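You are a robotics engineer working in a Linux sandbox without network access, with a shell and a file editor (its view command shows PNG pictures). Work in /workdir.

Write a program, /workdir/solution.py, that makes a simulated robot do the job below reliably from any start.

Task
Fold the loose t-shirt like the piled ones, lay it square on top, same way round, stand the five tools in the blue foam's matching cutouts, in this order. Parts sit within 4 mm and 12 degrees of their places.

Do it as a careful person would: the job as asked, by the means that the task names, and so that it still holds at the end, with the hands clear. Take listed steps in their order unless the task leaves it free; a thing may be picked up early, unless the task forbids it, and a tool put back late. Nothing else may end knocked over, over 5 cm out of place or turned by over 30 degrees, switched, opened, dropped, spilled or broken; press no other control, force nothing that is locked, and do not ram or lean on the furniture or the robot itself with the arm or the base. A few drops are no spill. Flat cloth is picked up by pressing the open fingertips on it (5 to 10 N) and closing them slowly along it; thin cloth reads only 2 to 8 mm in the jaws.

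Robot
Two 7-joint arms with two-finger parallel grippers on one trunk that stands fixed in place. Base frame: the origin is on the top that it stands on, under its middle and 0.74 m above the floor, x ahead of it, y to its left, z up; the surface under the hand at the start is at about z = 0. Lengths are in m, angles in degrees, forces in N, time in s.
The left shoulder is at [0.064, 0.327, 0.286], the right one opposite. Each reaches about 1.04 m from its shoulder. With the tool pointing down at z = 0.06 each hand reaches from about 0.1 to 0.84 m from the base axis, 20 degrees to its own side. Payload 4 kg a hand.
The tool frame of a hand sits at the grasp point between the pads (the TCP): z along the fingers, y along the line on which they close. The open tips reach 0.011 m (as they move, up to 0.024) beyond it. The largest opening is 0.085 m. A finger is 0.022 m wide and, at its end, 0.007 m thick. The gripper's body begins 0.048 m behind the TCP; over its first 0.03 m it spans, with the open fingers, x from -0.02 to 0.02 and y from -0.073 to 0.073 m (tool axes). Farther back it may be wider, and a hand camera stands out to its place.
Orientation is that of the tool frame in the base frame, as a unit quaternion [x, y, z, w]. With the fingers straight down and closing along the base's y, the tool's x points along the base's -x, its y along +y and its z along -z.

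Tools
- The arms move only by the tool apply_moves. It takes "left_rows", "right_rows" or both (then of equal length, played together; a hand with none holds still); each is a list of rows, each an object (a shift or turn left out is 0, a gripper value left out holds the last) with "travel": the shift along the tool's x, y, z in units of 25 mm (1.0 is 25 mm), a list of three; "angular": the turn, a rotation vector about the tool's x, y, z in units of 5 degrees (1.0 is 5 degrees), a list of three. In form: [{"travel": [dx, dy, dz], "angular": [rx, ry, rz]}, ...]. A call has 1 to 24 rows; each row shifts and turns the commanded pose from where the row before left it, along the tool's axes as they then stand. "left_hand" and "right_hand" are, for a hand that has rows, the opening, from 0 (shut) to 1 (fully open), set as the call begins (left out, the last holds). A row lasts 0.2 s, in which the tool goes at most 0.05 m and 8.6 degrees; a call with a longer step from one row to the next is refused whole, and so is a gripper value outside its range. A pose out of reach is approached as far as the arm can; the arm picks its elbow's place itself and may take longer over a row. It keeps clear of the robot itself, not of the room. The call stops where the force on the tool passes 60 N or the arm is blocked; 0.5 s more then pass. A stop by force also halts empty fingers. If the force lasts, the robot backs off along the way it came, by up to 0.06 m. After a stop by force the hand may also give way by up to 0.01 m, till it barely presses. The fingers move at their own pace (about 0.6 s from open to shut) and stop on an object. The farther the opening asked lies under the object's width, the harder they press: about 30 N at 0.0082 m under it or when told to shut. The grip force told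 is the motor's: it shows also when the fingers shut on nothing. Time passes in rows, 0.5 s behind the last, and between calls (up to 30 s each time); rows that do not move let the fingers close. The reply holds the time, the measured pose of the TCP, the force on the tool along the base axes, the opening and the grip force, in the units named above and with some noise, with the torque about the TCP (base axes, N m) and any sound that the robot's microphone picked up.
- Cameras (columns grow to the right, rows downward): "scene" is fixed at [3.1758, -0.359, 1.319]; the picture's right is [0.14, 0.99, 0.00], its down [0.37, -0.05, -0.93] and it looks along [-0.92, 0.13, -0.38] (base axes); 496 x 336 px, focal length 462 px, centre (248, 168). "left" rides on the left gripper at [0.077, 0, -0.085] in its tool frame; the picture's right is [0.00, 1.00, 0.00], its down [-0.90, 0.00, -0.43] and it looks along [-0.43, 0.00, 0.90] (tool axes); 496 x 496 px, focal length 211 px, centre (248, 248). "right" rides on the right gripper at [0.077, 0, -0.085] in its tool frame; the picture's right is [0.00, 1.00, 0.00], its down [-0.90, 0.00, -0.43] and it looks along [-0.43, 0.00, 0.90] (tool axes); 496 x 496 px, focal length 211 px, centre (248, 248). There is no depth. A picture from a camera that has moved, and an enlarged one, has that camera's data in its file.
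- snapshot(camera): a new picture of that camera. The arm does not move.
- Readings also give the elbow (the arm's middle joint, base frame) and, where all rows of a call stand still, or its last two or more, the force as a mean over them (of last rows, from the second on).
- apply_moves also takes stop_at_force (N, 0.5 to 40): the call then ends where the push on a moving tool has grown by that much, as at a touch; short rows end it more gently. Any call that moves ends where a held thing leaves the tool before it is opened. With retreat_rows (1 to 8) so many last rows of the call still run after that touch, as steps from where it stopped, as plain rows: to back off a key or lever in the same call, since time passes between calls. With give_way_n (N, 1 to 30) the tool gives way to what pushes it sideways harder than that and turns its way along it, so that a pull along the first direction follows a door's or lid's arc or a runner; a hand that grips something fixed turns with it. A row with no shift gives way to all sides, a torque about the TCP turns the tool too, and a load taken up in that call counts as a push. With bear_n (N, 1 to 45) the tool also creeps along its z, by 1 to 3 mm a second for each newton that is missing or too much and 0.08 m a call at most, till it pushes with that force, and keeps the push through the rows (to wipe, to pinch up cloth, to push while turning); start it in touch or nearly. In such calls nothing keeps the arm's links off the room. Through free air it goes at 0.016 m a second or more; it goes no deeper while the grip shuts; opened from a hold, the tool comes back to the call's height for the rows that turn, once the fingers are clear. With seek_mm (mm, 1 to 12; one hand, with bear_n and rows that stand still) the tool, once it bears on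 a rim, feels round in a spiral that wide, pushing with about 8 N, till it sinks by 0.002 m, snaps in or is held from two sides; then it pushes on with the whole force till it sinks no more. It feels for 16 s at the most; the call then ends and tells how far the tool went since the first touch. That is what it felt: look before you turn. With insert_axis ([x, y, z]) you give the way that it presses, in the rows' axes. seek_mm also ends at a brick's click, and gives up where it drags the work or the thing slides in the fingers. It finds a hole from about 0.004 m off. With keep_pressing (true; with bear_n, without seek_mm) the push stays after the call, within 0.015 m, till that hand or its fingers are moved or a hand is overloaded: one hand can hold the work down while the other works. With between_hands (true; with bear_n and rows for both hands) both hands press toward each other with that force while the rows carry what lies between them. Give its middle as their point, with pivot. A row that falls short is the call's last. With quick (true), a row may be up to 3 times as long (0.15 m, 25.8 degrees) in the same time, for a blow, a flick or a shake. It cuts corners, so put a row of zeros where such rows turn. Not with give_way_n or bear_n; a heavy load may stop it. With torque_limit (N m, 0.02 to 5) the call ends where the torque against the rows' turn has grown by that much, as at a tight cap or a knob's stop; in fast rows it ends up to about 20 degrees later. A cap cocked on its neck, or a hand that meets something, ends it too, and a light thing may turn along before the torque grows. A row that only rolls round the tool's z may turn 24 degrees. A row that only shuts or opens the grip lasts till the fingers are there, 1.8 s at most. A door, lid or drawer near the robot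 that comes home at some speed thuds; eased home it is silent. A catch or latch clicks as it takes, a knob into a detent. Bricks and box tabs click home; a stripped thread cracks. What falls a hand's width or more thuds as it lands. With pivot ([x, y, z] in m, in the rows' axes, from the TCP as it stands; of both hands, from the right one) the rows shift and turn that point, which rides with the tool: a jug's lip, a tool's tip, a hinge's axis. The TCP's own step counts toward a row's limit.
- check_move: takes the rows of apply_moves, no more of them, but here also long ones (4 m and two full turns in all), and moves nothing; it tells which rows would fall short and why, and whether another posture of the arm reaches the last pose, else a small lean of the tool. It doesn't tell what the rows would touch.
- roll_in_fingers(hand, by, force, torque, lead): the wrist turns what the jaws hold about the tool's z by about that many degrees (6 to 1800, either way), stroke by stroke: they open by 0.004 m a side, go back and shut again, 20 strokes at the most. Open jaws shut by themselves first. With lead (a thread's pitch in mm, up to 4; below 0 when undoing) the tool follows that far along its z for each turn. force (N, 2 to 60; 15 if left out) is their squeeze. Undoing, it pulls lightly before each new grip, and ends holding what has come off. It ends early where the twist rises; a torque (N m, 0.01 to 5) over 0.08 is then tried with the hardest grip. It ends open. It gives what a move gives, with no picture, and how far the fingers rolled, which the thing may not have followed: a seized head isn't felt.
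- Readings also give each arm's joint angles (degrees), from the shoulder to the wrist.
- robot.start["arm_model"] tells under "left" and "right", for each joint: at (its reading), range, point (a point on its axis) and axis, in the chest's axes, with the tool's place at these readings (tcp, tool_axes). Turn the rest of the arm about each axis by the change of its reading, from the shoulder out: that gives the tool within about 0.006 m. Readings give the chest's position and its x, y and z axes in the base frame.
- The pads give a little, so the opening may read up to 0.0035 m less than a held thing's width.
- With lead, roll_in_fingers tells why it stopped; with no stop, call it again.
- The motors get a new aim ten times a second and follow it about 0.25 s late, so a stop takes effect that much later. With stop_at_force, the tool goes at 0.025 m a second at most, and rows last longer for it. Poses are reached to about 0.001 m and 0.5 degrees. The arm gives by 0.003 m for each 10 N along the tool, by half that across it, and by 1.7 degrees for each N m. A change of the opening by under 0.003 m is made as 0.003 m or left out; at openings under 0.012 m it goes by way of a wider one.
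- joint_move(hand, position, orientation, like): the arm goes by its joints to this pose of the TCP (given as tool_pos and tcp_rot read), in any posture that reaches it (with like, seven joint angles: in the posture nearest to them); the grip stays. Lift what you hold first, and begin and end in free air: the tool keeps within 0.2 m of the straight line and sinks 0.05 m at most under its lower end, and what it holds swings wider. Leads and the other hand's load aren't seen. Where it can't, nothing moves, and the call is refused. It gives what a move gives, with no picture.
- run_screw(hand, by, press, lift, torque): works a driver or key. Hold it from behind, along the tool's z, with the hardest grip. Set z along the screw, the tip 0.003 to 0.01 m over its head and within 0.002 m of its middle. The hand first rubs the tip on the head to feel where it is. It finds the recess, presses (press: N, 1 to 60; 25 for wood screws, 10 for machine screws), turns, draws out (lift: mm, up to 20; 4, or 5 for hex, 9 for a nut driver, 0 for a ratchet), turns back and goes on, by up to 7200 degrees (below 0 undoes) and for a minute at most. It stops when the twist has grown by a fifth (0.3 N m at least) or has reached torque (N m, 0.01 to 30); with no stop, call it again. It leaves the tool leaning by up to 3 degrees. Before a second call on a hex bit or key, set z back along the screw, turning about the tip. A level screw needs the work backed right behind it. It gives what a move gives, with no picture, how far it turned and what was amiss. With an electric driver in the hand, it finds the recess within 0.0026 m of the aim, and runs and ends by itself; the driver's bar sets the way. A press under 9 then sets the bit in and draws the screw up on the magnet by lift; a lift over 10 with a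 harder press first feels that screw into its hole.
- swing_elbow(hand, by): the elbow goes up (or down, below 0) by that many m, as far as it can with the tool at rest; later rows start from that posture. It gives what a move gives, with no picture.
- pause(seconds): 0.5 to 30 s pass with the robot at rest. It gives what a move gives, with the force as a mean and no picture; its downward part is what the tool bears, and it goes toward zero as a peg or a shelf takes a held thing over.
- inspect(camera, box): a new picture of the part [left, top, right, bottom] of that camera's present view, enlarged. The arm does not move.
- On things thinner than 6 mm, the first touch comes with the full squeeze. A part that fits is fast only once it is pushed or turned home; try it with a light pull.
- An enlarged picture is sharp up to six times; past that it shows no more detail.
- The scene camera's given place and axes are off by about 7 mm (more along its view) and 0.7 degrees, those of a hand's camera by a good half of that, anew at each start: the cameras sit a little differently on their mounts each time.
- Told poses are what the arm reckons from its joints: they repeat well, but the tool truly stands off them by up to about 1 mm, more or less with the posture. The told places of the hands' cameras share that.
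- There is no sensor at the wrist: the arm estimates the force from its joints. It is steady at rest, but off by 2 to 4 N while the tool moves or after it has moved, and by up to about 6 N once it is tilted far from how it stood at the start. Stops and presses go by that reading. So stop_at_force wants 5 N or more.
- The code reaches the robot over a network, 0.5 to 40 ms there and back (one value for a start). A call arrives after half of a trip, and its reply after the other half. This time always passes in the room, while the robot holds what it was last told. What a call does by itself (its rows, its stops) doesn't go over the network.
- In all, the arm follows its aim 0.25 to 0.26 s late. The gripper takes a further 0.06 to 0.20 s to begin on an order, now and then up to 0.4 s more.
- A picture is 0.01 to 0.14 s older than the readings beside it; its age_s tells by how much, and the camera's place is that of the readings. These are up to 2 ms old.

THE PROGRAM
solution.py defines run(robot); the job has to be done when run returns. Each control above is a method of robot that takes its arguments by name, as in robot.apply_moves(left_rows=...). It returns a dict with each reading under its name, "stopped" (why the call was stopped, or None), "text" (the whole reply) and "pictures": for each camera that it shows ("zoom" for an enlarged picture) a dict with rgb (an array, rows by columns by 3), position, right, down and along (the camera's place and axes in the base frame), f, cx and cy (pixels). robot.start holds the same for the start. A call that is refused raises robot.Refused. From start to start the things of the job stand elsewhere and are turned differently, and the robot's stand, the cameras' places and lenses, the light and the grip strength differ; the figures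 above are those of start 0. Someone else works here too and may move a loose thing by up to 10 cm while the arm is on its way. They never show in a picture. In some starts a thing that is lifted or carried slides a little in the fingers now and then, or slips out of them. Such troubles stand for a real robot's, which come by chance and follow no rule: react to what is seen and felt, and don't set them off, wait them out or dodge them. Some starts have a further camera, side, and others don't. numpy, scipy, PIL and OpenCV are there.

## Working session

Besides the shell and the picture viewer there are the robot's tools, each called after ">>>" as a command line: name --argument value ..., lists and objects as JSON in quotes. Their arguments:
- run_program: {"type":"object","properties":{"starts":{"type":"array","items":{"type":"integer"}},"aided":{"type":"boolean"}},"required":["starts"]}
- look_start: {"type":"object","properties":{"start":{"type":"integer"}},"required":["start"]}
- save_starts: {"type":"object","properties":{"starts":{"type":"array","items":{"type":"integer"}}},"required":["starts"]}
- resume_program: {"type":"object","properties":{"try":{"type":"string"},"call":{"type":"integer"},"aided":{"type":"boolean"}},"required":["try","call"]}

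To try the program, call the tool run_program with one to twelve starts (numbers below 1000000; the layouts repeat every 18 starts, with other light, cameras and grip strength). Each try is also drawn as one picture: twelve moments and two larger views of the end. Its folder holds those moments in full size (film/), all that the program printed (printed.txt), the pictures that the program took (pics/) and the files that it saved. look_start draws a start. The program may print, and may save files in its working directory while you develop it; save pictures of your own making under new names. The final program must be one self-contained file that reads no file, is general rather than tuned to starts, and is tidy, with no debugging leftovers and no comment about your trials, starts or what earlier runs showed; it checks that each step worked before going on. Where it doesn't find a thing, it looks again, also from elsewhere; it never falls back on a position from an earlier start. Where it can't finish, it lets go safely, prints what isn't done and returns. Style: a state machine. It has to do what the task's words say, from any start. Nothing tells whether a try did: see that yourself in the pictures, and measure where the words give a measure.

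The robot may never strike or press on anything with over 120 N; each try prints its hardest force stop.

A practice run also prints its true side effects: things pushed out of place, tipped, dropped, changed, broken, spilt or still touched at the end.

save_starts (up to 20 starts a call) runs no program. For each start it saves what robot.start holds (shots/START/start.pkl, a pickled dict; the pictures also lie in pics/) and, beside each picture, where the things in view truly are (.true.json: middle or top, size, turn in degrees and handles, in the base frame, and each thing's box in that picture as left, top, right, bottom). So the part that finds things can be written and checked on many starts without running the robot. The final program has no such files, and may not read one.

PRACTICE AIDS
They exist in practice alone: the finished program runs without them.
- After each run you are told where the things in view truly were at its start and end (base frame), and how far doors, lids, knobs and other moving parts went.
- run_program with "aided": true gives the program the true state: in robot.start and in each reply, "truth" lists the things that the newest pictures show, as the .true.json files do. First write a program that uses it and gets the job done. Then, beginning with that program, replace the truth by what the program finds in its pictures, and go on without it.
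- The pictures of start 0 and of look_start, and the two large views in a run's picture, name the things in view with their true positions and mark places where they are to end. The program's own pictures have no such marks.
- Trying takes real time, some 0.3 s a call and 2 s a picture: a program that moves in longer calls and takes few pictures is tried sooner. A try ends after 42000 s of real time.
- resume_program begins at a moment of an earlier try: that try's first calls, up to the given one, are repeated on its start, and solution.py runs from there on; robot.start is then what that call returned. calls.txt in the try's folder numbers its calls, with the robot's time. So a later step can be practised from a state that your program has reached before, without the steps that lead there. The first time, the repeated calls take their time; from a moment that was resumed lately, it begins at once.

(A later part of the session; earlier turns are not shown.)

```bash
cd /workdir; cat fin/c_tools.py fin/d_cloth.py
```

```text
# ------------------------------------------------------------------------------------- tools

@dataclass
class Tool:
    name: str
    size: tuple         # length, width and height when it stands
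    grip: float         # how far above its foot the fingertips take it
    parts: list         # (colour, corners over its foot) of convex parts, the most telling first
    marks: tuple = ()   # further colours that show on it

    @property
    def round(self):
        return self.size[0] == self.size[1]

    @property
    def rests(self):
        """The ways it can lie on a level top, standing first."""
        return [turn(r) for r in ([0 * Z, 90 * Y] if self.round else [0 * Z, 90 * Y, 90 * X, 180 * X])]


BUTTON_RADIUS, RING_HEIGHT = 0.007, 0.018      # of the penlight
SHACKLE_LEG = prism(0.006, 0.006, 0.003, 0.044, 0.068)
TOOLS = [
    Tool('level', (0.09, 0.018, 0.034), 0.019,
         [('red', prism(0.09, 0.018, 0.002, 0, 0.032)), ('yellow', prism(0.03, 0.008, 0.001, 0.029, 0.034))]),
    Tool('tape', (0.06, 0.05, 0.034), 0.016,
         [('purple', prism(0.06, 0.05, 0.016, 0, 0.033)), ('white', prism(0.026, 0.018, 0.001, 0.033, 0.034))]),
    Tool('jar', (0.044, 0.044, 0.057), 0.028,
         [('green', prism(0.044, 0.044, 0.022, 0.046, 0.057)), ('white', prism(0.042, 0.042, 0.021, 0, 0.046))]),
    Tool('penlight', (0.031, 0.031, 0.072), 0.039,
         [('black', prism(0.024, 0.024, 0.012, 0.016, 0.07)), ('black', prism(0.031, 0.031, 0.0155, 0, 0.016)),
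          ('orange', prism(0.014, 0.014, 0.007, 0.07, 0.072))], ('dark', 'white')),
    Tool('padlock', (0.038, 0.022, 0.076), 0.022,
         [('yellow', prism(0.038, 0.022, 0.002, 0, 0.044)), ('white', SHACKLE_LEG + 0.012 * X),
          ('white', SHACKLE_LEG - 0.012 * X), ('white', prism(0.024, 0.006, 0.003, 0.068, 0.076))], ('cloth',)),
]


@dataclass
class Sighting:
    tool: Tool
    centre: np.ndarray
    axes: np.ndarray
    quality: float = 0.0

    @property
    def stands(self):
        return self.axes[2, 2] > 0.9

    @property
    def height(self):
        return abs(self.axes[2]) @ self.tool.size

    @property
    def foot(self):
        return self.centre - Z * self.height / 2

    @property
    def footprint(self):
        """Its place on the table. The fingers close across the width; a tool that lies points with its top."""
        across, along = sorted(np.argsort(abs(self.axes[2]))[:2])
        if along != 2 or self.tool.size[across] > 0.07:
            across, along = along, across
        width = self.tool.size[across]
        corner = width / 2 if self.tool.round and self.stands else 0.0
        return Patch(self.centre, angle_of(self.axes[:, along]), self.tool.size[along], width, corner)

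    @property
    def obstacle(self):
        return self.footprint, self.foot[2] + self.height

    def parts(self):
        """The corners of its parts, as far as they rise out of a cutout that it may stand in."""
        lowest = (-np.inf, -np.inf, FOAM_TOP if np.isclose(self.foot[2], FOAM_FLOOR) else 0.0)
        return [np.maximum(self.centre + (corners - Z * self.tool.size[2] / 2) @ self.axes.T, lowest)
                for _, corners in self.tool.parts]


class Match:
    """Scores poses of a tool by how well its drawn parts cover their colours near a patch of the view."""

    def __init__(self, view, tool, patch):
        self.view, self.tool = view, tool
        reach = 0.075 * view.focal / view.position[2]
        middle = patch.reshape(-1, 2).mean(axis=0)
        self.corner = np.maximum(middle - reach, 0).astype(int)
        window = np.s_[self.corner[1]:int(middle[1] + reach), self.corner[0]:int(middle[0] + reach)]
        tones, self.clear = view.tones[window], view.clear[window]
        colours = [colour for colour, _ in tool.parts]
        self.own = colour_mask(tones, colours[0]) & self.clear
        foreign = ~colour_mask(tones, *colours, *tool.marks)
        self.weights = np.array([0] + [1 if colour == colours[0] else 0.5 for colour in colours])
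        self.merit = np.zeros((len(colours) + 1,) + foreign.shape, np.float32)
        for k, colour in enumerate(colours, 1):
            merit = self.own - 1.0 * foreign if colour == colours[0] else colour_mask(tones, colour) / 2 - self.own / 4
            self.merit[k] = cv2.GaussianBlur(merit * self.clear, (0, 0), reach / 100)
        self.patch = cv2.drawContours(np.zeros(foreign.shape, np.uint8), [patch - self.corner], -1, 1, -1) > 0
        self.middle = np.argwhere(self.patch).mean(axis=0)[::-1] + self.corner

    def draw(self, sighting):
        canvas = np.zeros(self.clear.shape, np.uint8)
        parts = sighting.parts()
        toward = (self.view.position - sighting.centre) @ sighting.axes[:, 2]
        for k in np.argsort([corners[:, 2].mean() * toward for _, corners in self.tool.parts]):
            paint_hull(canvas, self.view.pixels(parts[k]) - self.corner, int(k) + 1)
        return canvas

    def score(self, sighting):
        canvas = self.draw(sighting)
        rows, columns = np.nonzero(canvas)
        return self.merit[canvas[rows, columns], rows, columns].sum()

    def fit(self, rest, floor):
        """The best pose for one way of resting on a top at the height floor."""
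        def pose(x, y, yaw):
            return Sighting(self.tool, vec(x, y, floor + abs(rest[2]) @ self.tool.size / 2), turn(Z * yaw) @ rest)

        def on_patch(yaw, share):
            part = pose(0, 0, yaw).parts()[0].mean(axis=0) * (share, share, 1)
            return np.append((self.view.points(self.middle, part[2]) - part)[:2], yaw)

        yaws = [0] if self.tool.round and rest[2, 2] > 0.9 else np.arange(0, 360, 15)
        best = max((on_patch(yaw, share) for yaw in yaws for share in (1, 0.4)), key=lambda p: self.score(pose(*p)))
        for step in (1, 0.25):
            simplex = best + np.vstack([np.zeros(3), np.diag([0.004, 0.004, 8]) * step])
            best = minimize(lambda p: -self.score(pose(*p)), best, method='Nelder-Mead',
                            options={'initial_simplex': simplex, 'maxfev': 60}).x
        found = pose(*best)
        canvas = self.draw(found)
        possible = self.weights[canvas[self.clear]].sum() + (self.own & self.patch & (canvas == 0)).sum()
        found.quality = self.score(found) / (possible + 1)
        return self.right_way_round(found) if self.tool.name in ('level', 'tape') and rest[2, 0] < -0.9 else found

    def right_way_round(self, sighting):
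        """A box on its end has the same outline either way round, so the mark on its top has to tell."""
        ways = [sighting, replace(sighting, axes=turn(180 * Z) @ sighting.axes)]
        hidden, shown = sorted(ways, key=lambda s: (self.view.position - s.centre) @ s.axes[:, 2])
        mark = self.draw(shown) == 2
        return shown if (mark & ~self.own).sum() > 0.25 * mark.sum() else hidden


def find_button(view, tool, rests_at):
    """The standing penlight, known by its orange button in a black ring; its shadow can look like the rest of it."""
    black = colour_mask(view.tones, 'dark', 'white').astype(float)     # glare turns it grey
    for contour in outlines(colour_mask(view.tones, 'orange')):
        pixels = contour.reshape(-1, 2)
        for _, floor in rests_at(view.points(pixels.mean(axis=0), tool.size[2]))[:1]:
            rim = view.points(pixels, floor + tool.size[2])
            middle = rim.mean(axis=0)
            spokes = np.linalg.norm(rim - middle, axis=1, keepdims=True)
            if len(rim) > 12 and (abs(spokes - BUTTON_RADIUS) < 0.002).all():
                ring = view.pixels(middle + (rim - middle) * 0.01 / spokes)
                quality = map_coordinates(black, ring.T[::-1], order=0).mean()
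                if quality > 0.6:
                    return Sighting(tool, middle - Z * tool.size[2] / 2, np.eye(3), quality)
    return None


def shows_ring(view, sighting):
    """Whether the penlight's bright ring is about where this sighting has it: a shadow has none."""
    toward = angle_of((view.position - sighting.centre) @ sighting.axes)
    arc = np.array([heading(toward + angle) for angle in range(-40, 41, 10)]) * sighting.tool.size[0] / 2
    heights = RING_HEIGHT - sighting.tool.size[2] / 2 + np.arange(-14, 15) / 1000
    pixels = view.pixels(sighting.centre + (arc + heights[:, None, None] * Z) @ sighting.axes.T)
    light = np.median(map_coordinates(view.tones[..., 2], pixels.T[::-1], order=1, mode='nearest'), axis=0)
    return (light[7:-7] > 1.6 * np.maximum(light[:-14], light[14:]) + 0.05).any()


def find_tool(view, tool, rests_at):
    """The best sighting of the tool, or None. rests_at(place) lists the (axes, floor) that it may have there."""
    standing = tool.name == 'penlight' and find_button(view, tool, rests_at)
    if standing:
        return standing
    per_metre = view.focal / view.position[2]
    cloth = opened(closed(colour_mask(view.tones, 'cloth'), 0.008 * per_metre), 0.03 * per_metre)
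    mask = colour_mask(view.tones, tool.parts[0][0]) & view.clear & ~cloth
    found = []
    for patch in outlines(opened(closed(mask, 0.011 * per_metre), 0.005 * per_metre)):
        rim = view.points(patch.reshape(-1, 2), tool.size[2] / 2)
        rests = rests_at(rim.mean(axis=0))
        if rests and 0.0003 < cv2.contourArea(np.float32(rim[:, :2])) < 0.009:
            match = Match(view, tool, patch)
            found += [match.fit(rest, floor) for rest, floor in rests]
    if tool.name == 'penlight':
        found += [replace(s, axes=s.axes @ turn(180 * X)) for s in found if not s.stands]
        found = [s for s in found if s.quality > 0.3 and shows_ring(view, s)]
    else:
        found = [s for s in found if s.quality > 0.42]
    return max(found, key=lambda s: s.quality + 0.05 * s.stands, default=None)


# ------------------------------------------------------------------------------------- cloth

# The top edge of a flat shirt: distance from its middle line, and from the collar's tips downward.
NECKLINE = np.array([[0, 0.016], [0.04, 0.012], [0.074, 0], [0.093, 0.017], [0.13, 0.027], [0.205, 0.055]])
FOLDED_LENGTH, FOLDED_WIDTH, PILE_TOP = 0.372, 0.286, 0.039
STRIPE_ON_PILE = 0.093      # from the pile's middle toward its folded end


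def neckline(across):
    return np.interp(abs(across), *NECKLINE.T)


class Cloth:
    """The patch of cloth that lies nearest to a place, leaving out the rectangle besides."""

    def __init__(self, views, place, z, besides=None):
        self.plan = plan = Plan(views, around(place, 0.42), z)
        mask = plan.mask('cloth', 'red') & inside(plan.grid, TABLE, -0.06)
        if besides:
            mask &= besides.distance(plan.grid) > 0.02
        patches = [c for c in outlines(opened(closed(mask, 5), 3)) if cv2.contourArea(c) * plan.cell ** 2 > 0.02]
        if not patches:
            raise Setback('no shirt is in view')
        pixel = tuple((place - plan.origin)[1::-1] / plan.cell)
        contour = max(patches, key=lambda c: cv2.pointPolygonTest(c, pixel, True))
        self.mask = plan.filled(contour)
        self.outline = plan.points(contour) * (1, 1, 0)
        self.depths = plan.cell * (distance_transform_edt(self.mask) - distance_transform_edt(~self.mask))

    def depth(self, points):
        """How far the points lie inside the outline; below 0 outside it."""
        cells = np.moveaxis(np.atleast_2d(points - self.plan.origin)[..., :2], -1, 0) / self.plan.cell
        return map_coordinates(self.depths, cells, order=1, mode='nearest')

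    def distance(self, points):
        return np.maximum(-self.depth(points), 0)

    def span(self, point, direction):
        """From where to where the cloth reaches along a line through the point."""
        steps = np.arange(-0.6, 0.6, self.plan.cell)
        covered = steps[self.depth(point + np.outer(steps, direction)) > 0]
        if not len(covered):
            raise Setback('the shirt is not where it should be')
        return covered[0], covered[-1]

    def has_moved(self, view, place):
        """Whether a later view shows the edge near a place elsewhere."""
        plan = Plan([view], around(place, 0.09), self.plan.origin[2], 0.002)
        depth = self.depth(plan.grid)
        wrong = (plan.mask('cloth') & (depth < -0.012)) | (plan.mask('table') & (depth > 0.012))
        return opened(wrong & inside(plan.grid, TABLE), 5).sum() * plan.cell ** 2 > 0.0004

    def roughness(self, point):
        """How much the shading varies near the point: folds show in it."""
        near = (self.depths > 0.002) & (np.linalg.norm((self.plan.grid - point)[..., :2], axis=2) < 0.04)
        light = self.plan.rgb[near][:, 1]
        return light.std() / light.mean()

    def hem_corners(self):
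        """The two corners of the far edge, by the hand that takes them."""
        yaw = 0.0
        for _ in range(2):
            corners = {hand: self.outline[np.argmax(self.outline @ heading(yaw + 45 * SIDE[hand]))] for hand in HANDS}
            yaw = angle_of(corners['left'] - corners['right']) - 90
        return corners, yaw

    def collar(self, tolerance):
        """The point between the collar's tips, at the near edge, and the heading from there down the shirt."""
        across = np.linspace(-0.16, 0.16, 81)
        template = np.column_stack([neckline(across), across, 0 * across])

        def misfit(pose):
            return self.depth(vec(*pose[:2]) + template @ turn(Z * pose[2]).T)

        middle = self.plan.grid[self.mask].mean(axis=0) * (1, 1, 0)
        near_edge = [middle + y * Y + self.span(middle + y * Y, X)[0] * X for y in np.arange(-0.08, 0.081, 0.01)]
        guesses = [(x - neckline(0), y, yaw) for x, y, _ in near_edge for yaw in range(-20, 21, 4)]
        best = min(guesses, key=lambda pose: np.minimum(abs(misfit(pose)), 0.01).sum())
        pose = least_squares(misfit, best, x_scale=(0.01, 0.01, 3), loss='soft_l1', f_scale=0.003).x
        if abs(misfit(pose)).mean() > tolerance:
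            raise Setback('the collar does not lie flat')
        return vec(*pose[:2]), pose[2]

    def stripes(self):
        """The white chest stripes that lie flat."""
        white = self.mask & ~self.plan.mask('cloth', 'red') & (self.plan.tones[..., 1] > 0)
        stripes = [patch_of(self.plan.points(contour), 2) for contour in outlines(opened(white, 7))]
        return [stripe for stripe in stripes if 0.19 < stripe.length < 0.26 and 0.02 < stripe.width < 0.06]


def find_pile(view, place):
    """The bare pile, known by its stripe, with its yaw from collar to fold; or None."""
    cloth = Cloth([view], place, PILE_TOP)
    unit = block(np.linspace(-1, 1, 15), np.linspace(-1, 1, 15), (0,))
    half = vec(FOLDED_LENGTH, FOLDED_WIDTH) / 2
    core, border = unit * (half - vec(0.035, 0.025)), unit[abs(unit).max(axis=1) == 1] * (half + 0.04)

    def merit(pile):
        covered = [np.mean(cloth.depth(pile.centre + points @ turn(Z * pile.yaw).T) > 0) for points in (core, border)]
        return covered[0] - covered[1] / 2

    piles = [Patch(stripe.centre - STRIPE_ON_PILE * heading(yaw), yaw, FOLDED_LENGTH, FOLDED_WIDTH)
             for stripe in cloth.stripes() for yaw in (stripe.yaw + 90, stripe.yaw - 90)]
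    return max((pile for pile in piles if merit(pile) > 0.75), key=merit, default=None)


def find_stack(view, expected):
    """The pile with a further shirt on it, known by its outline; or None."""
    stack = patch_of(Cloth([view], expected.centre, PILE_TOP).outline, 1)
    stack.yaw = expected.yaw + wrap(stack.yaw - expected.yaw, 180)
    return stack if abs(stack.length - FOLDED_LENGTH) < 0.07 and abs(stack.width - FOLDED_WIDTH) < 0.07 else None
```

```bash
cd /workdir; cat fin/e_motion.py fin/f_scene.py
```

```text
# ------------------------------------------------------------------------------------ motion

SHOULDER = {hand: vec(0.06, 0.33 * SIDE[hand], 0.286) for hand in HANDS}
MAST = vec(-0.03, 0)
UPPER_ARM, FOREARM, WRIST_TO_TIP, TCP_TO_TIP = 0.4208, 0.3143, 0.3335, 0.024
WIDE_OPEN, LONG_STEP, SAFE_HEIGHT = 0.085, 0.048, 0.15
OTHER = dict(zip(HANDS, reversed(HANDS)))


@dataclass
class Pose:
    """Where a hand's shut fingertips are, which way its camera faces and where its fingers lean to.

    The lean is a level vector in degrees. Without a facing the hand keeps its own, and without
    a lean it leans no more than its reach calls for. step is the length of the rows that lead here.
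    """
    tip: np.ndarray
    facing: float = None
    lean: np.ndarray = None
    step: float = LONG_STEP


ASIDE = {'left': Pose(vec(0.42, 0.56, 0.28), 20), 'right': Pose(vec(0.38, -0.42, 0.28), 0)}


def hand_axes(facing, lean):
    return turn(np.cross(lean, Z)) @ turn(Z * facing) @ np.diag([1, -1, -1])


def azimuth(hand, point):
    return angle_of(point - SHOULDER[hand])


def handy(hand, point, facing, period=180):
    """The facing, give or take whole periods, that is nearest to the arm's own heading."""
    return azimuth(hand, point) + wrap(facing - azimuth(hand, point), period)


def nearer_hand(point):
    return 'left' if point[1] > 0.15 else 'right'


def arm_angles(hand, tip, lean):
    """Shoulder, elbow and wrist angle for tips and leans, and how far these overstep their range."""
    tilt = np.radians(np.linalg.norm(lean, axis=-1, keepdims=True))
    fingers = np.radians(lean) * np.sinc(tilt / np.pi) - Z * np.cos(tilt)
    x, y, up = np.moveaxis(tip - WRIST_TO_TIP * fingers - SHOULDER[hand], -1, 0)
    out, span = np.hypot(x, y), np.sqrt(x * x + y * y + up * up)
    outward = np.degrees(np.arcsin((fingers[..., 0] * x + fingers[..., 1] * y) / out))

    def corner(a, b, opposite):
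        return np.degrees(np.arccos(np.clip((a * a + b * b - opposite * opposite) / (2 * a * b), -1, 1)))

    elbow = 180 - corner(UPPER_ARM, FOREARM, span)
    forearm = np.degrees(np.arctan2(out, up)) + corner(span, FOREARM, UPPER_ARM)
    wrist = 180 - outward - forearm
    strain = sum(np.maximum(excess, 0) for excess in (500 * (span - 0.705), elbow - 138, abs(wrist) - 106))
    return forearm - elbow, elbow, wrist, strain


def least_lean(hand, tip):
    """The least lean with which the arm reaches the tip."""
    tilts = np.arange(-40, 70.1, 0.25)
    leans = np.outer(tilts, heading(azimuth(hand, tip)))
    return leans[np.argmin(20 * arm_angles(hand, tip, leans)[3] + abs(tilts))]


def blend(hand, start, goal, share):
    """The pose that lies a share of the way from start to goal."""
    tip = start.tip + share * (goal.tip - start.tip)
    facing = start.facing if goal.facing is None else start.facing + share * (goal.facing - start.facing)
    if goal.lean is None:
        return Pose(tip, facing, least_lean(hand, tip) + (1 - share) * (start.lean - least_lean(hand, start.tip)))
    return Pose(tip, facing, start.lean + share * (goal.lean - start.lean))


def frame(pose):
    """The TCP and the tool's axes for a pose."""
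    axes = hand_axes(pose.facing, pose.lean)
    return pose.tip - TCP_TO_TIP * axes[:, 2], axes


def row_ends(hand_poses, leg):
    """The poses of the hands after each row of a leg, spaced by the rows' limits."""
    goals = {hand: leg.get(hand, pose) for hand, pose in hand_poses.items()}
    shares, effort = np.linspace(0, 1, 21), np.full(20, 1e-9)
    for hand, goal in goals.items():
        frames = [frame(blend(hand, hand_poses[hand], goal, share)) for share in shares]
        for k, (a, b) in enumerate(zip(frames, frames[1:])):
            shift, turned = np.linalg.norm(b[0] - a[0]), np.linalg.norm(turn_between(a[1], b[1]))
            effort[k] = max(effort[k], shift / goal.step, turned / 7.5)
    total = np.append(0, np.cumsum(effort))
    marks = np.linspace(0, total[-1], int(total[-1] * 0.999) + 2)[1:]
    return [{hand: blend(hand, hand_poses[hand], goal, share) for hand, goal in goals.items()}
            for share in np.interp(marks, total, shares)]


class Rig:
    """The robot's hands and their cameras."""

    def __init__(self, robot):
        self.robot, self.now = robot, dict(robot.start)
        self.mount = {hand: np.zeros(6) for hand in HANDS}
        self.tint = {}

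    def call(self, control, **arguments):
        try:
            reply = getattr(self.robot, control)(**arguments)
        except self.robot.Refused as refusal:
            raise Setback(f'{control} was refused: {refusal}') from refusal
        self.now.update(reply)
        return reply

    def frame(self, hand):
        return np.array(self.now[f'{hand}_tool_pos']), Rotation.from_quat(self.now[f'{hand}_tcp_rot']).as_matrix()

    def pose(self, hand):
        tcp, axes = self.frame(hand)
        fingers = axes[:, 2]
        lean = np.degrees(np.arccos(np.clip(-fingers[2], -1, 1))) * heading(angle_of(fingers))
        facing = angle_of(turn(np.cross(Z, lean)) @ axes[:, 0])
        tip = tcp + TCP_TO_TIP * fingers
        return Pose(tip, handy(hand, tip, facing, 360), lean)

    def tip(self, hand):
        return self.pose(hand).tip

    def gap(self, hand):
        return self.now[f'{hand}_finger_gap']

    def squeeze(self, hand):
        return self.now[f'{hand}_gripper_force']

    def rows(self, hand, poses):
        frames = [self.frame(hand)] + [frame(pose) for pose in poses]
        return [{'travel': ((b[0] - a[0]) @ a[1] / 0.025).tolist(), 'angular': (turn_between(a[1], b[1]) / 5).tolist()}
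                for a, b in zip(frames, frames[1:])]

    def move(self, *legs, fingers=None, settle=0, touch=None):
        """Goes along the legs, each a dict of poses by hand. With touch (N), tells whether one ended the move."""
        way = [{hand: self.pose(hand) for leg in legs for hand in leg}]
        for leg in legs:
            way += row_ends(way[-1], leg)
        way = way[1:] + way[-1:] * settle
        for first in range(0, len(way), 24):
            part = way[first:first + 24]
            arguments = {'stop_at_force': touch} if touch else {}
            for hand in part[0]:
                arguments[f'{hand}_rows'] = self.rows(hand, [poses[hand] for poses in part])
                if fingers is not None and not first:
                    arguments[f'{hand}_hand'] = min(1.0, fingers / WIDE_OPEN)
            stopped = self.call('apply_moves', **arguments)['stopped']
            if stopped and touch and 'as was asked' in stopped:
                return True
            if stopped or any(np.linalg.norm(self.tip(hand) - pose.tip) > 0.03 for hand, pose in part[-1].items()):
                raise Setback(stopped or 'a hand fell short of its way')
        return False

    def stay(self, hands, fingers=None, rows=1, **options):
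        """Rows that stand still, while the fingers work or the hands press."""
        for hand in hands:
            options[f'{hand}_rows'] = [{'travel': [0, 0, 0]}] * rows
            if fingers is not None:
                options[f'{hand}_hand'] = min(1.0, fingers / WIDE_OPEN)
        self.call('apply_moves', **options)

    def rise(self, hands, z=SAFE_HEIGHT):
        low = {hand: Pose(at_height(self.tip(hand), z)) for hand in hands if self.tip(hand)[2] < z - 0.015}
        if low:
            self.move(low)

    def travel(self, hand, goal):
        """Takes an empty hand to a pose in free air, and opens it; a long way goes by the joints."""
        if apart(self.tip(hand), goal.tip) > 0.03:
            self.rise([hand])
        start = self.pose(hand)
        goal = blend(hand, start, goal, 1.0)
        twisted = abs(self.now[f'{hand}_joint angles'][2]) > 30
        if twisted or apart(start.tip, goal.tip) > 0.45 or abs(goal.facing - start.facing) > 120:
            self.rise([hand])
            tcp, axes = frame(replace(goal, tip=at_height(goal.tip, max(goal.tip[2], SAFE_HEIGHT))))
            bearing = azimuth(hand, goal.tip)
            shoulder, elbow, wrist, _ = arm_angles(hand, goal.tip, goal.lean)
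            like = [-SIDE[hand] * bearing, shoulder, 0, elbow, 0, wrist, SIDE[hand] * wrap(bearing - goal.facing)]
            self.call('joint_move', hand=hand, position=tcp.tolist(), like=[float(angle) for angle in like],
                      orientation=Rotation.from_matrix(axes).as_quat().tolist())
        self.move({hand: goal}, fingers=WIDE_OPEN)

    def withdraw(self, hand):
        if np.linalg.norm(self.tip(hand) - ASIDE[hand].tip) > 0.03:
            self.travel(hand, ASIDE[hand])

    def view(self, hand, place=None, half=None):
        """A new view from the hand; with half, an enlarged one of that much round the place."""
        def placed(picture):
            return View(picture, *self.frame(hand), self.gap(hand), self.mount[hand], self.tint.get(hand, Z))

        view = placed(self.call('snapshot', camera=hand)['pictures'][hand])
        if hand not in self.tint:
            self.tint[hand] = table_tint(view)
            view.retint(self.tint[hand])
        if half is None:
            return view
        size = np.array(view.clear.shape[::-1])
        reach = min(1.1 * half * view.focal / (view.position[2] - place[2]), size.min() / 2)
        middle = np.clip(view.pixels(place), reach, size - reach)
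        box = [int(edge) for edge in (*(middle - reach), *(middle + reach))]
        return placed(self.call('inspect', camera=hand, box=box)['pictures']['zoom'])


# ----------------------------------------------------------------------------------- looking

# Places from which the whole table can be searched, those where things mostly lie first.
STATIONS = [vec(x, y) for x, y in ((0.45, -0.24), (0.45, 0.0), (0.46, 0.56), (0.46, 0.8),
                                   (0.45, 0.28), (0.2, 0.0), (0.16, 0.63), (0.16, 0.86))]
PILE_STATIONS = [vec(0.25, 0.73), vec(0.42, 0.6), vec(0.42, 0.35)]
ROBOT_FEET = [MAST, *SHOULDER.values()]


class Scene:
    """What is known about the things on the table, and the ways of looking at them."""

    def __init__(self, rig):
        self.rig = rig
        self.foam = self.pile = self.shirt = None
        self.pile_top = PILE_TOP
        self.sightings = {}

    def obstacles(self, besides=None):
        """(shape, height) of everything known, besides one tool."""
        tools = [s.obstacle for s in self.sightings.values() if s.tool is not besides]
        others = [(self.foam.outline, FOAM_TOP), (self.pile, self.pile_top), (self.shirt, 0.06)]
        return tools + [(shape, top) for shape, top in others if shape]

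    def foam_leeway(self):
        """(shape, height) of what the foam and the tools in it may take up, should someone move it."""
        outline = self.foam.outline
        tops = [s.obstacle[1] for s in self.sightings.values() if outline.distance(s.centre) == 0]
        leeway = replace(outline, length=outline.length + 0.2, width=outline.width + 0.2, corner=0.1)
        return leeway, max([FOAM_TOP, *tops])

    def look(self, hand, place, z, facing=None, back=0.0, half=None):
        """A view with the fingertips at the height z, and by back short of the place."""
        bearing = azimuth(hand, place)
        facing = bearing if facing is None else handy(hand, place, facing, 360)
        tip = at_height(place - back * heading(facing), z)
        tip += max(0.0, 0.24 - apart(tip, SHOULDER[hand])) * heading(bearing)
        self.rig.withdraw(OTHER[hand])
        self.rig.travel(hand, Pose(tip, facing))
        return self.rig.view(hand, place, half)

    def look_at_foam(self, hand):
        """Finds the foam anew: near where it is thought to be, or else anywhere on the table."""
        known = [(self.foam.outline.centre, side) for side in (0, 60, -60)] if self.foam else []
        for place, side in known + [(place, 0) for place in STATIONS[1::-1] + STATIONS[2:]]:
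            rough = find_foam(self.look(hand, place, 0.2, azimuth(hand, place) + side, back=0.05))
            if rough and apart(rough.outline.centre, place) > 0.04:
                self.look(hand, rough.outline.centre, 0.2, back=0.05)
            foam = rough and find_foam(self.rig.view(hand, rough.outline.centre, 0.13))
            if foam and foam.whole:
                self.note_foam(foam)
                return foam
        raise Setback('the foam is not in view')

    def note_foam(self, foam):
        """Notes where the foam is. Its cutouts, seen or not, and the tools in them have gone along with it."""
        old, self.foam = self.foam or foam, foam
        turned = wrap(foam.outline.yaw - old.outline.yaw, 180)

        def moved(point):
            return foam.outline.centre + turn(Z * turned) @ (point - old.outline.centre)

        if len(foam.cutouts) < len(TOOLS):
            foam.cutouts.update({name: replace(cutout, centre=moved(cutout.centre), yaw=cutout.yaw + turned)
                                 for name, cutout in old.cutouts.items()})
        for sighting in self.sightings.values():
            if old.outline.distance(sighting.centre) == 0:
                sighting.centre, sighting.axes = moved(sighting.centre), turn(Z * turned) @ sighting.axes

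    def calibrate(self, hand):
        """Finds how the hand's camera sits on its mount, from views of the foam from all round."""
        place = self.look_at_foam(hand).outline.centre
        views = [self.look(hand, place, z, azimuth(hand, place) + side, back, 0.16)
                 for side, z, back in ((-90, 0.15, 0.05), (0, 0.22, 0.0), (90, 0.15, 0.05), (0, 0.13, 0.07))]
        foams = [find_foam(view) for view in views]
        if not all(foams):
            raise Setback('the foam is not in view')
        mount, misfit = fit_mount(views, foams)
        if misfit > 0.0015:
            raise Setback('the views of the foam disagree')
        self.rig.mount[hand] = mount

    def look_at_pile(self):
        """Finds the pile anew: near where it is thought to be, or else anywhere on its side of the table."""
        known = [(self.pile.centre, facing) for facing in (0, 60)] if self.pile else []
        for place, facing in known + [(place, 0) for place in PILE_STATIONS]:
            view = self.look('left', place, 0.34, facing)
            with suppress(Setback):
                pile = find_pile(view, place) if self.pile_top == PILE_TOP else find_stack(view, self.pile)
                if pile:
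                    self.pile = pile
                    return pile
        raise Setback('the pile is not in view')

    def look_at_shirt(self, place):
        """Looks with both hands, from the two sides of the place."""
        goals = {hand: Pose(at_height(place + 0.17 * SIDE[hand] * Y, 0.3), 0) for hand in HANDS}
        for hand in sorted(HANDS, key=lambda h: -apart(goals[h].tip, self.rig.tip(OTHER[h]))):
            self.rig.travel(hand, goals[hand])
        self.shirt = Cloth([self.rig.view(hand) for hand in HANDS], place, 0.005, self.pile)
        return self.shirt

    def spot(self, tool, view, place, radius):
        """The tool in this view, if it is within the radius of the place."""
        def rests_at(point):
            if apart(point, place) > radius or not inside(point, TABLE, -0.03):
                return []
            if min(apart(point, foot) for foot in ROBOT_FEET) < 0.12:
                return []
            under = [(self.foam.outline, FOAM_TOP), (self.pile, self.pile_top)]
            floor = max([top for shape, top in under if shape and shape.distance(point) == 0], default=0.0)
            sunk = [(np.eye(3), FOAM_FLOOR)] if floor == FOAM_TOP else []
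            return sunk + [(rest, floor) for rest in tool.rests]

        return find_tool(view, tool, rests_at)

    def survey_tools(self):
        for facing in (0, 50):
            for place in STATIONS:
                missing = [tool for tool in TOOLS if tool.name not in self.sightings]
                if not missing:
                    return
                view = self.look(nearer_hand(place), place, 0.25, facing, back=0.03, half=0.17)
                self.sightings.update({s.tool.name: s for s in (self.spot(t, view, place, 0.2) for t in missing) if s})

    def look_closely(self, rough):
        """The tool where it was roughly seen; from a second side, if the first doesn't show it."""
        hand, place = nearer_hand(rough.centre), rough.centre
        first = azimuth(hand, place) if rough.footprint.corner else rough.footprint.yaw
        for facing in (first, first + 70):
            view = self.look(hand, place, max(0.14, rough.foot[2] + 0.11), handy(hand, place, facing), 0.02, 0.08)
            found = self.spot(rough.tool, view, place, 0.035)
            if found:
                return found
        return None

    def locate(self, tool):
        """A close sighting of the tool: where it was last, or else wherever a search finds it."""
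        last = self.sightings.get(tool.name)
        found = last and self.look_closely(last)
        places = sorted(STATIONS + [last.centre], key=lambda p: apart(p, last.centre)) if last else STATIONS
        for place in places:
            if found:
                break
            rough = self.spot(tool, self.look(nearer_hand(place), place, 0.25, back=0.03, half=0.19), place, 0.25)
            found = rough and self.look_closely(rough)
        if not found:
            raise Setback(f'the {tool.name} is not in view')
        self.sightings[tool.name] = found
        return found
```

```bash
cd /workdir; cat fin/i_fold.py fin/j_job.py
```

```text
# ----------------------------------------------------------------------------------- folding

SHIRT_LENGTH = 0.654        # from the hem to the collar's tips, less what the fold takes
HEM_GRIP_WIDTH, SHOULDER_GRIP_WIDTH = 0.429, 0.37
HALF_FOLD_LENGTH = 0.369
HALVE_RISE = 0.01           # of the left shoulder over the right one: it lengthens the side that is folded first
SIDE_LINE = 0.138           # from the shirt's middle to the line by which it is hung for the side folds
FOLD_GRIP, FOLD_STRETCH = 0.028, 0.012
FOLD_LEAN = 30              # the right hand has to lean this much over the pile, so it takes the fold leaning
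LOST_GAP, WEAK_SQUEEZE = 0.0012, 12

# Ways of the fingertips in the drapes. SPREAD: (x, z, share of the sag that a bunched corner is given).
SPREAD_UP = [(0.38, 0.49, 0.7), (0.275, 0.705, 1)]
SPREAD_DOWN = [(0.285, 0.675, 1), (0.485, 0.55, 1), (0.605, 0.37, 1), (0.5, 0.25, 1), (0.6, 0.13, 0.7), (0.54, 0.05, 0)]
HALVE_UP = [(0.325, 0.4), (0.25, 0.69)]
HALVE_DOWN = [(0.28, 0.59), (0.465, 0.485), (0.605, 0.285), (0.42, 0.125)]
PILE_OUT = [(-0.11, 0.41), (-0.04, 0.335), (0.2, 0.31)]     # (across the pile, z)
PILE_BACK = [(-0.117, 0.054)]
PATS = [vec(0.165, 0.115), vec(0.12, 0.125), vec(0.165, -0.115)]        # in the pile's frame


def pair(middle, across, width, z, facings, step=LONG_STEP, rise=0.0):
    """Poses of both hands on a line; the left one lies toward the heading across, and is higher by rise."""
    half = (width * heading(across) + rise * Z) / 2
    return {hand: Pose(at_height(middle, z) + SIDE[hand] * half, facing, step=step)
            for hand, facing in zip(HANDS, facings)}


def leaning(poses, tilt, yaw):
    """The poses, with the right hand tilted against the heading yaw, and across it as its reach calls for."""
    tip = poses['right'].tip + 0.011 * np.sin(np.radians(tilt)) * Z
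    extra = block(range(-30, 31), range(-35, 36), (0,))
    leans = (extra + tilt * X) @ turn(Z * (yaw + 180)).T
    toll = 20 * arm_angles('right', tip, leans)[3] + np.linalg.norm(extra * (2, 1, 0), axis=1)
    return {**poses, 'right': replace(poses['right'], tip=tip, lean=leans[np.argmin(toll)])}


class Folding:
    """The three drapes that fold the shirt."""

    def __init__(self, scene):
        self.scene, self.rig = scene, scene.rig
        self.holds = False
        self.hem_depth = 0.09       # how far under the collar's tips the hem of the halved shirt lies

    def pinch(self, places, facings, opening, force, tilt=0):
        """Takes up the cloth at a place for each hand; gives the middle between the grips, and their distance."""
        def poses(z, step):
            return leaning({hand: Pose(at_height(places[hand], z), facing, step=step)
                            for hand, facing in zip(HANDS, facings)}, tilt, facings[0])

        goals = poses(0.16, LONG_STEP)
        for hand in sorted(HANDS, key=lambda h: -apart(goals[h].tip, self.rig.tip(OTHER[h]))):
            self.rig.travel(hand, goals[hand])
        low = 0.008 + fingertip_reach(opening) - TCP_TO_TIP
        self.rig.move(poses(0.06, LONG_STEP), poses(low, 0.025), fingers=opening)
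        if any(self.scene.shirt.has_moved(self.rig.view(hand), places[hand]) for hand in HANDS):
            raise Setback('the shirt has moved')
        self.rig.stay(HANDS, rows=5, bear_n=force)
        self.rig.stay(HANDS, fingers=0, bear_n=force)
        for _ in range(3):
            weak = [hand for hand in HANDS if self.rig.squeeze(hand) < WEAK_SQUEEZE]
            if weak:
                self.rig.stay(weak, fingers=0.0125)
                self.rig.stay(weak, fingers=0)
        self.holds = True
        self.check_hold()
        tips = [self.rig.tip(hand) for hand in HANDS]
        return at_height(np.mean(tips, axis=0), 0), apart(*tips)

    def check_hold(self):
        if min(self.rig.gap(hand) for hand in HANDS) < LOST_GAP:
            raise Setback('the shirt is not in both hands')

    def drape(self, *legs, settle=0):
        self.rig.move(*legs, settle=settle)
        self.check_hold()

    def let_go(self, opening=0.04):
        self.rig.stay(HANDS, fingers=opening)
        self.holds = False
        self.rig.move({hand: Pose(self.rig.tip(hand) + 0.12 * Z) for hand in HANDS})

    def put_down(self):
        """Lowers whatever of the shirt is held onto the table."""
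        tips = {hand: self.rig.tip(hand) for hand in HANDS}
        middle, height = np.mean(list(tips.values()), axis=0), min(tip[2] for tip in tips.values())
        if height > 0.1:
            shift = vec(0.45, 0.05) - middle if height > 0.2 else 0 * Z
            with suppress(Setback):
                self.rig.move({hand: Pose(at_height(tip + shift, 0.06), step=0.035) for hand, tip in tips.items()})
        self.let_go()

    def spread(self):
        """Hangs the shirt by its hem and lays its shoulders down flat, with the rest in pleats behind them."""
        shirt = self.scene.look_at_shirt(vec(0.44, 0.26))
        corners, yaw = shirt.hem_corners()
        if not 0.3 < apart(*corners.values()) < 0.48 or abs(yaw) > 35:
            raise Setback('the hem is not in view')
        sag = {hand: 0.055 * (shirt.roughness(corners[hand]) > 0.19) for hand in HANDS}
        places = {hand: corners[hand] - turn(Z * yaw) @ vec(0.02, 0.012 * SIDE[hand]) for hand in HANDS}
        middle, width = self.pinch(places, (yaw, yaw), 0.042, 7)

        def legs(way, step):
            return [{hand: Pose(vec(x, 0.01 + SIDE[hand] * HEM_GRIP_WIDTH / 2, z - share * sag[hand]), 0, step=step)
                     for hand in HANDS} for x, z, share in way]

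        self.drape(pair(middle, yaw + 90, width + 0.015, 0.06, (yaw, yaw)))
        self.drape(pair(vec(0.48, 0.11), 90, 0.41, 0.28, (0, 0)), *legs(SPREAD_UP, LONG_STEP), settle=2)
        self.drape(*legs(SPREAD_DOWN, 0.04))
        self.let_go(WIDE_OPEN)

    def halve(self):
        """Hangs the shirt by its shoulders, lays its lower half down and the upper half back over it."""
        collar, yaw = self.scene.look_at_shirt(vec(0.4, 0.0)).collar(0.006)
        depth = neckline(SHOULDER_GRIP_WIDTH / 2) + 0.02
        places = {hand: collar + turn(Z * yaw) @ vec(depth, SIDE[hand] * SHOULDER_GRIP_WIDTH / 2) for hand in HANDS}
        middle, width = self.pinch(places, (yaw - 180, yaw + 180), 0.042, 7)
        facings, y = (-180, 180), -0.015
        self.drape(pair(middle + 0.02 * X, yaw + 90, width, 0.15, facings),
                   *(pair(vec(x, y), 90, width, z, facings, rise=HALVE_RISE) for x, z in HALVE_UP), settle=2)
        self.drape(*(pair(vec(x, y), 90, width, z, facings, 0.042, HALVE_RISE) for x, z in HALVE_DOWN))
        lower = Cloth([self.rig.view(hand) for hand in HANDS], vec(0.35, y), 0.003)
        left, right = (lower.span(vec(0, y + side * SIDE_LINE), X)[0] for side in (1, -1))
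        skew = np.clip(np.degrees((right - left) / (2 * SIDE_LINE)), -3.5, 3.5)
        tips = (left + right) / 2 - (2 * HALF_FOLD_LENGTH - SHIRT_LENGTH)
        end = np.clip(tips + depth - 0.007, 0.255, 0.33)
        self.drape(pair(vec(end, y), 90 + skew, width, 0.012, facings, 0.04))
        self.let_go()
        collar, yaw, length = self.look_at_half()
        if abs(length - FOLDED_LENGTH) > 0.03:
            raise Setback('the halved shirt is not as long as those on the pile')
        self.hem_depth = (vec(right, y - SIDE_LINE) - collar) @ heading(yaw)

    def look_at_half(self):
        """The halved shirt's collar, the heading from there to its stripe, and its length."""
        shirt = self.scene.look_at_shirt(vec(0.4, -0.015))
        collar, stripes = shirt.collar(0.012)[0], shirt.stripes()
        if not stripes:
            raise Setback('the halved shirt does not lie flat')
        yaw = (angle_of(stripes[0].centre - collar) + wrap(stripes[0].yaw + 90, 180)) / 2
        return collar, yaw, shirt.span(collar, heading(yaw))[1]

    def lay_on_pile(self):
        """Hangs the halved shirt by a line beside its middle and drapes it on the pile, sides underneath."""
        collar, yaw, length = self.look_at_half()
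        line = collar - SIDE_LINE * heading(yaw + 90)
        shoulder, fold = self.scene.shirt.span(line, heading(yaw))
        near, far = max(shoulder + 0.018, self.hem_depth + 0.014), fold - FOLD_GRIP
        places = {'left': line + near * heading(yaw), 'right': line + far * heading(yaw)}
        pile = self.scene.pile
        middle, width = self.pinch(places, (yaw, yaw + 175), 0.06, 10, FOLD_LEAN)
        target = pile.centre + ((near + far - length) / 2 + 0.001) * heading(pile.yaw)

        def line_at(place, turned, z, step=0.045):
            poses = pair(place, turned + 180, width + FOLD_STRETCH, z, (turned, turned + 175), step)
            return leaning(poses, FOLD_LEAN, turned)

        def over_pile(across, z):
            return line_at(target + across * heading(pile.yaw + 90), pile.yaw, z, 0.04)

        self.drape(line_at(middle, yaw, 0.1), line_at(middle + 0.04 * Y, -45, 0.27),
                   line_at(vec(0.36, 0.04), pile.yaw, 0.45), line_at(vec(0.3, 0.17), pile.yaw, 0.59))
        self.drape(over_pile(-0.13, 0.59), settle=2)
        for way in (PILE_OUT, PILE_BACK):
            self.drape(*(over_pile(across, z) for across, z in way))
        self.scene.shirt, self.scene.pile_top = None, 0.09
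        self.let_go(0.034)
        self.rig.move({'right': Pose(vec(0.42, 0.1, 0.25), 60)}, {'right': ASIDE['right']})

    def pat(self):
        """Presses the corners of the folded end flat: the cloth rolls there rather than creases."""
        pile = self.scene.pile
        for spot in PATS:
            place = pile.centre + turn(Z * pile.yaw) @ spot

            def at(z, step=LONG_STEP):
                return {'left': Pose(at_height(place, z), handy('left', place, pile.yaw + 90), 0 * Z, step)}

            self.rig.move(at(0.125), fingers=0)
            self.rig.move(at(0.11), at(0.058, 0.02))
            self.rig.stay(['left'], rows=3, bear_n=12)
            self.rig.move(at(0.11, 0.015), at(0.125))

    def check(self):
        """Whether the folded shirt lies square on the pile, by its outline and its stripe."""
        pile = self.scene.pile
        packet = Cloth([self.scene.look('left', pile.centre, 0.34, 0)], pile.centre, 0.06)
        beyond = (abs(pile.local(packet.outline)) - (FOLDED_LENGTH / 2, FOLDED_WIDTH / 2)).max(axis=1)
        centred = any(abs(pile.local(stripe.centre) - (STRIPE_ON_PILE, 0)).max() < 0.025 for stripe in packet.stripes())
        if np.percentile(beyond, 95) > 0.015 or beyond.max() > 0.03 or not centred:
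            raise Setback('the shirt does not lie square on the pile')


# ----------------------------------------------------------------------------- state machine

class Job:
    """Each state is a method that begins by looking and raises Setback if it did not work; then it is tried again."""

    # state: (tries, next state, next state once the tries are used up, what is then left undone)
    STATES = {
        'calibrate': (3, 'survey', 'retire', 'the whole job'),
        'survey': (2, 'park_tools', 'retire', 'the whole job'),
        'park_tools': (12, 'clear_foam', 'stand_tools', 'folding the shirt'),
        'clear_foam': (3, 'spread', 'return_foam', 'folding the shirt'),
        'spread': (4, 'halve', 'return_foam', 'folding the shirt'),
        'halve': (3, 'fetch_pile', 'return_foam', 'folding the shirt'),
        'fetch_pile': (3, 'lay_on_pile', 'return_pile', 'laying the shirt on the pile'),
        'lay_on_pile': (3, 'pat_fold', 'return_pile', 'laying the shirt on the pile'),
        'pat_fold': (2, 'check_fold', 'check_fold', 'pressing the fold flat'),
        'check_fold': (1, 'return_pile', 'return_pile', 'laying the shirt square'),
        'return_pile': (3, 'return_foam', 'return_foam', 'putting the pile back'),
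        'return_foam': (3, 'stand_tools', 'stand_tools', 'putting the foam back'),
        'stand_tools': (16, 'retire', 'retire', 'standing all tools in the foam'),
        'retire': (2, None, None, 'drawing the hands back'),
    }

    def __init__(self, robot):
        self.rig = Rig(robot)
        self.scene = Scene(self.rig)
        self.tools, self.folding = ToolWork(self.scene), Folding(self.scene)
        self.foam_home = self.pile_home = None
        self.queue = list(TOOLS)

    def run(self):
        state, failures, undone = 'calibrate', 0, []
        while state:
            tries, after_success, after_failure, task = self.STATES[state]
            try:
                getattr(self, state)()
                state, failures = after_success, 0
            except Setback as setback:
                print(f'{state}: {setback}')
                self.let_go()
                failures += 1
                if failures == tries:
                    undone.append(task)
                    state, failures = after_failure, 0
        print('Not done: ' + '; '.join(undone) if undone else 'Done.')

    def let_go(self):
        """Puts down what the hands hold, and lifts them clear."""
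        with suppress(Setback):
            if self.tools.grasp:
                self.tools.put_aside()
            if self.folding.holds:
                self.folding.put_down()
        for hand in HANDS:
            with suppress(Setback):
                if self.rig.tip(hand)[2] < SAFE_HEIGHT - 0.015:
                    self.rig.stay([hand], fingers=self.rig.gap(hand) + 0.008)
                    self.rig.rise([hand])

    def calibrate(self):
        for hand in HANDS:
            self.rig.travel(hand, ASIDE[hand])
            self.rig.view(hand)
        for hand in HANDS:
            self.scene.calibrate(hand)

    def survey(self):
        self.scene.look_at_foam('right')
        self.scene.survey_tools()
        self.scene.look_at_pile()
        self.scene.look_at_shirt(vec(0.44, 0.26))

    def park_tools(self):
        def order(tool):
            sighting = self.scene.sightings.get(tool.name)
            return (0, sighting.centre[1]) if sighting and sighting.centre[1] < 0.15 else (1, -TOOLS.index(tool))

        for tool in sorted(TOOLS, key=order):
            if not self.tools.is_parked(tool):
                self.tools.park(tool)

    def clear_foam(self):
        self.foam_home = self.foam_home or self.scene.look_at_foam('right').outline
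        self.tools.drag_foam(replace(self.foam_home, centre=vec(0.115, -0.115), yaw=90))

    def spread(self):
        self.folding.spread()

    def halve(self):
        self.folding.halve()

    def fetch_pile(self):
        """Slides the pile beside the shirt, turned so that both hands reach along its side."""
        self.pile_home = self.pile_home or replace(self.scene.look_at_pile())
        edge = min(self.scene.shirt.outline[:, 1].max(), 0.28)
        goal = replace(self.pile_home, centre=vec(0.425, max(0.475, edge + 0.21)), yaw=-87)
        slide_pile(self.scene, goal, (0.013, 0.013, 4.5), (-0.08, 0.67, edge, 1.05))

    def lay_on_pile(self):
        self.folding.lay_on_pile()

    def pat_fold(self):
        self.folding.pat()

    def check_fold(self):
        self.folding.check()

    def return_pile(self):
        if self.pile_home:
            slide_pile(self.scene, self.pile_home, (0.014, 0.014, 6), (-0.1, 0.67, 0.1, 1.05))

    def return_foam(self):
        if self.foam_home:
            self.tools.drag_foam(self.foam_home)

    def stand_tools(self):
        """A tool that gives trouble goes to the end of the queue. At last all are looked at once more."""
        for tool in list(self.queue):
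            self.queue.append(self.queue.pop(0))
            if not self.tools.is_seated(tool):
                self.tools.insert(tool)
        for tool in TOOLS:
            self.tools.check_seat(tool)

    def retire(self):
        for hand in HANDS:
            self.rig.withdraw(hand)


def run(robot):
    Job(robot).run()
```

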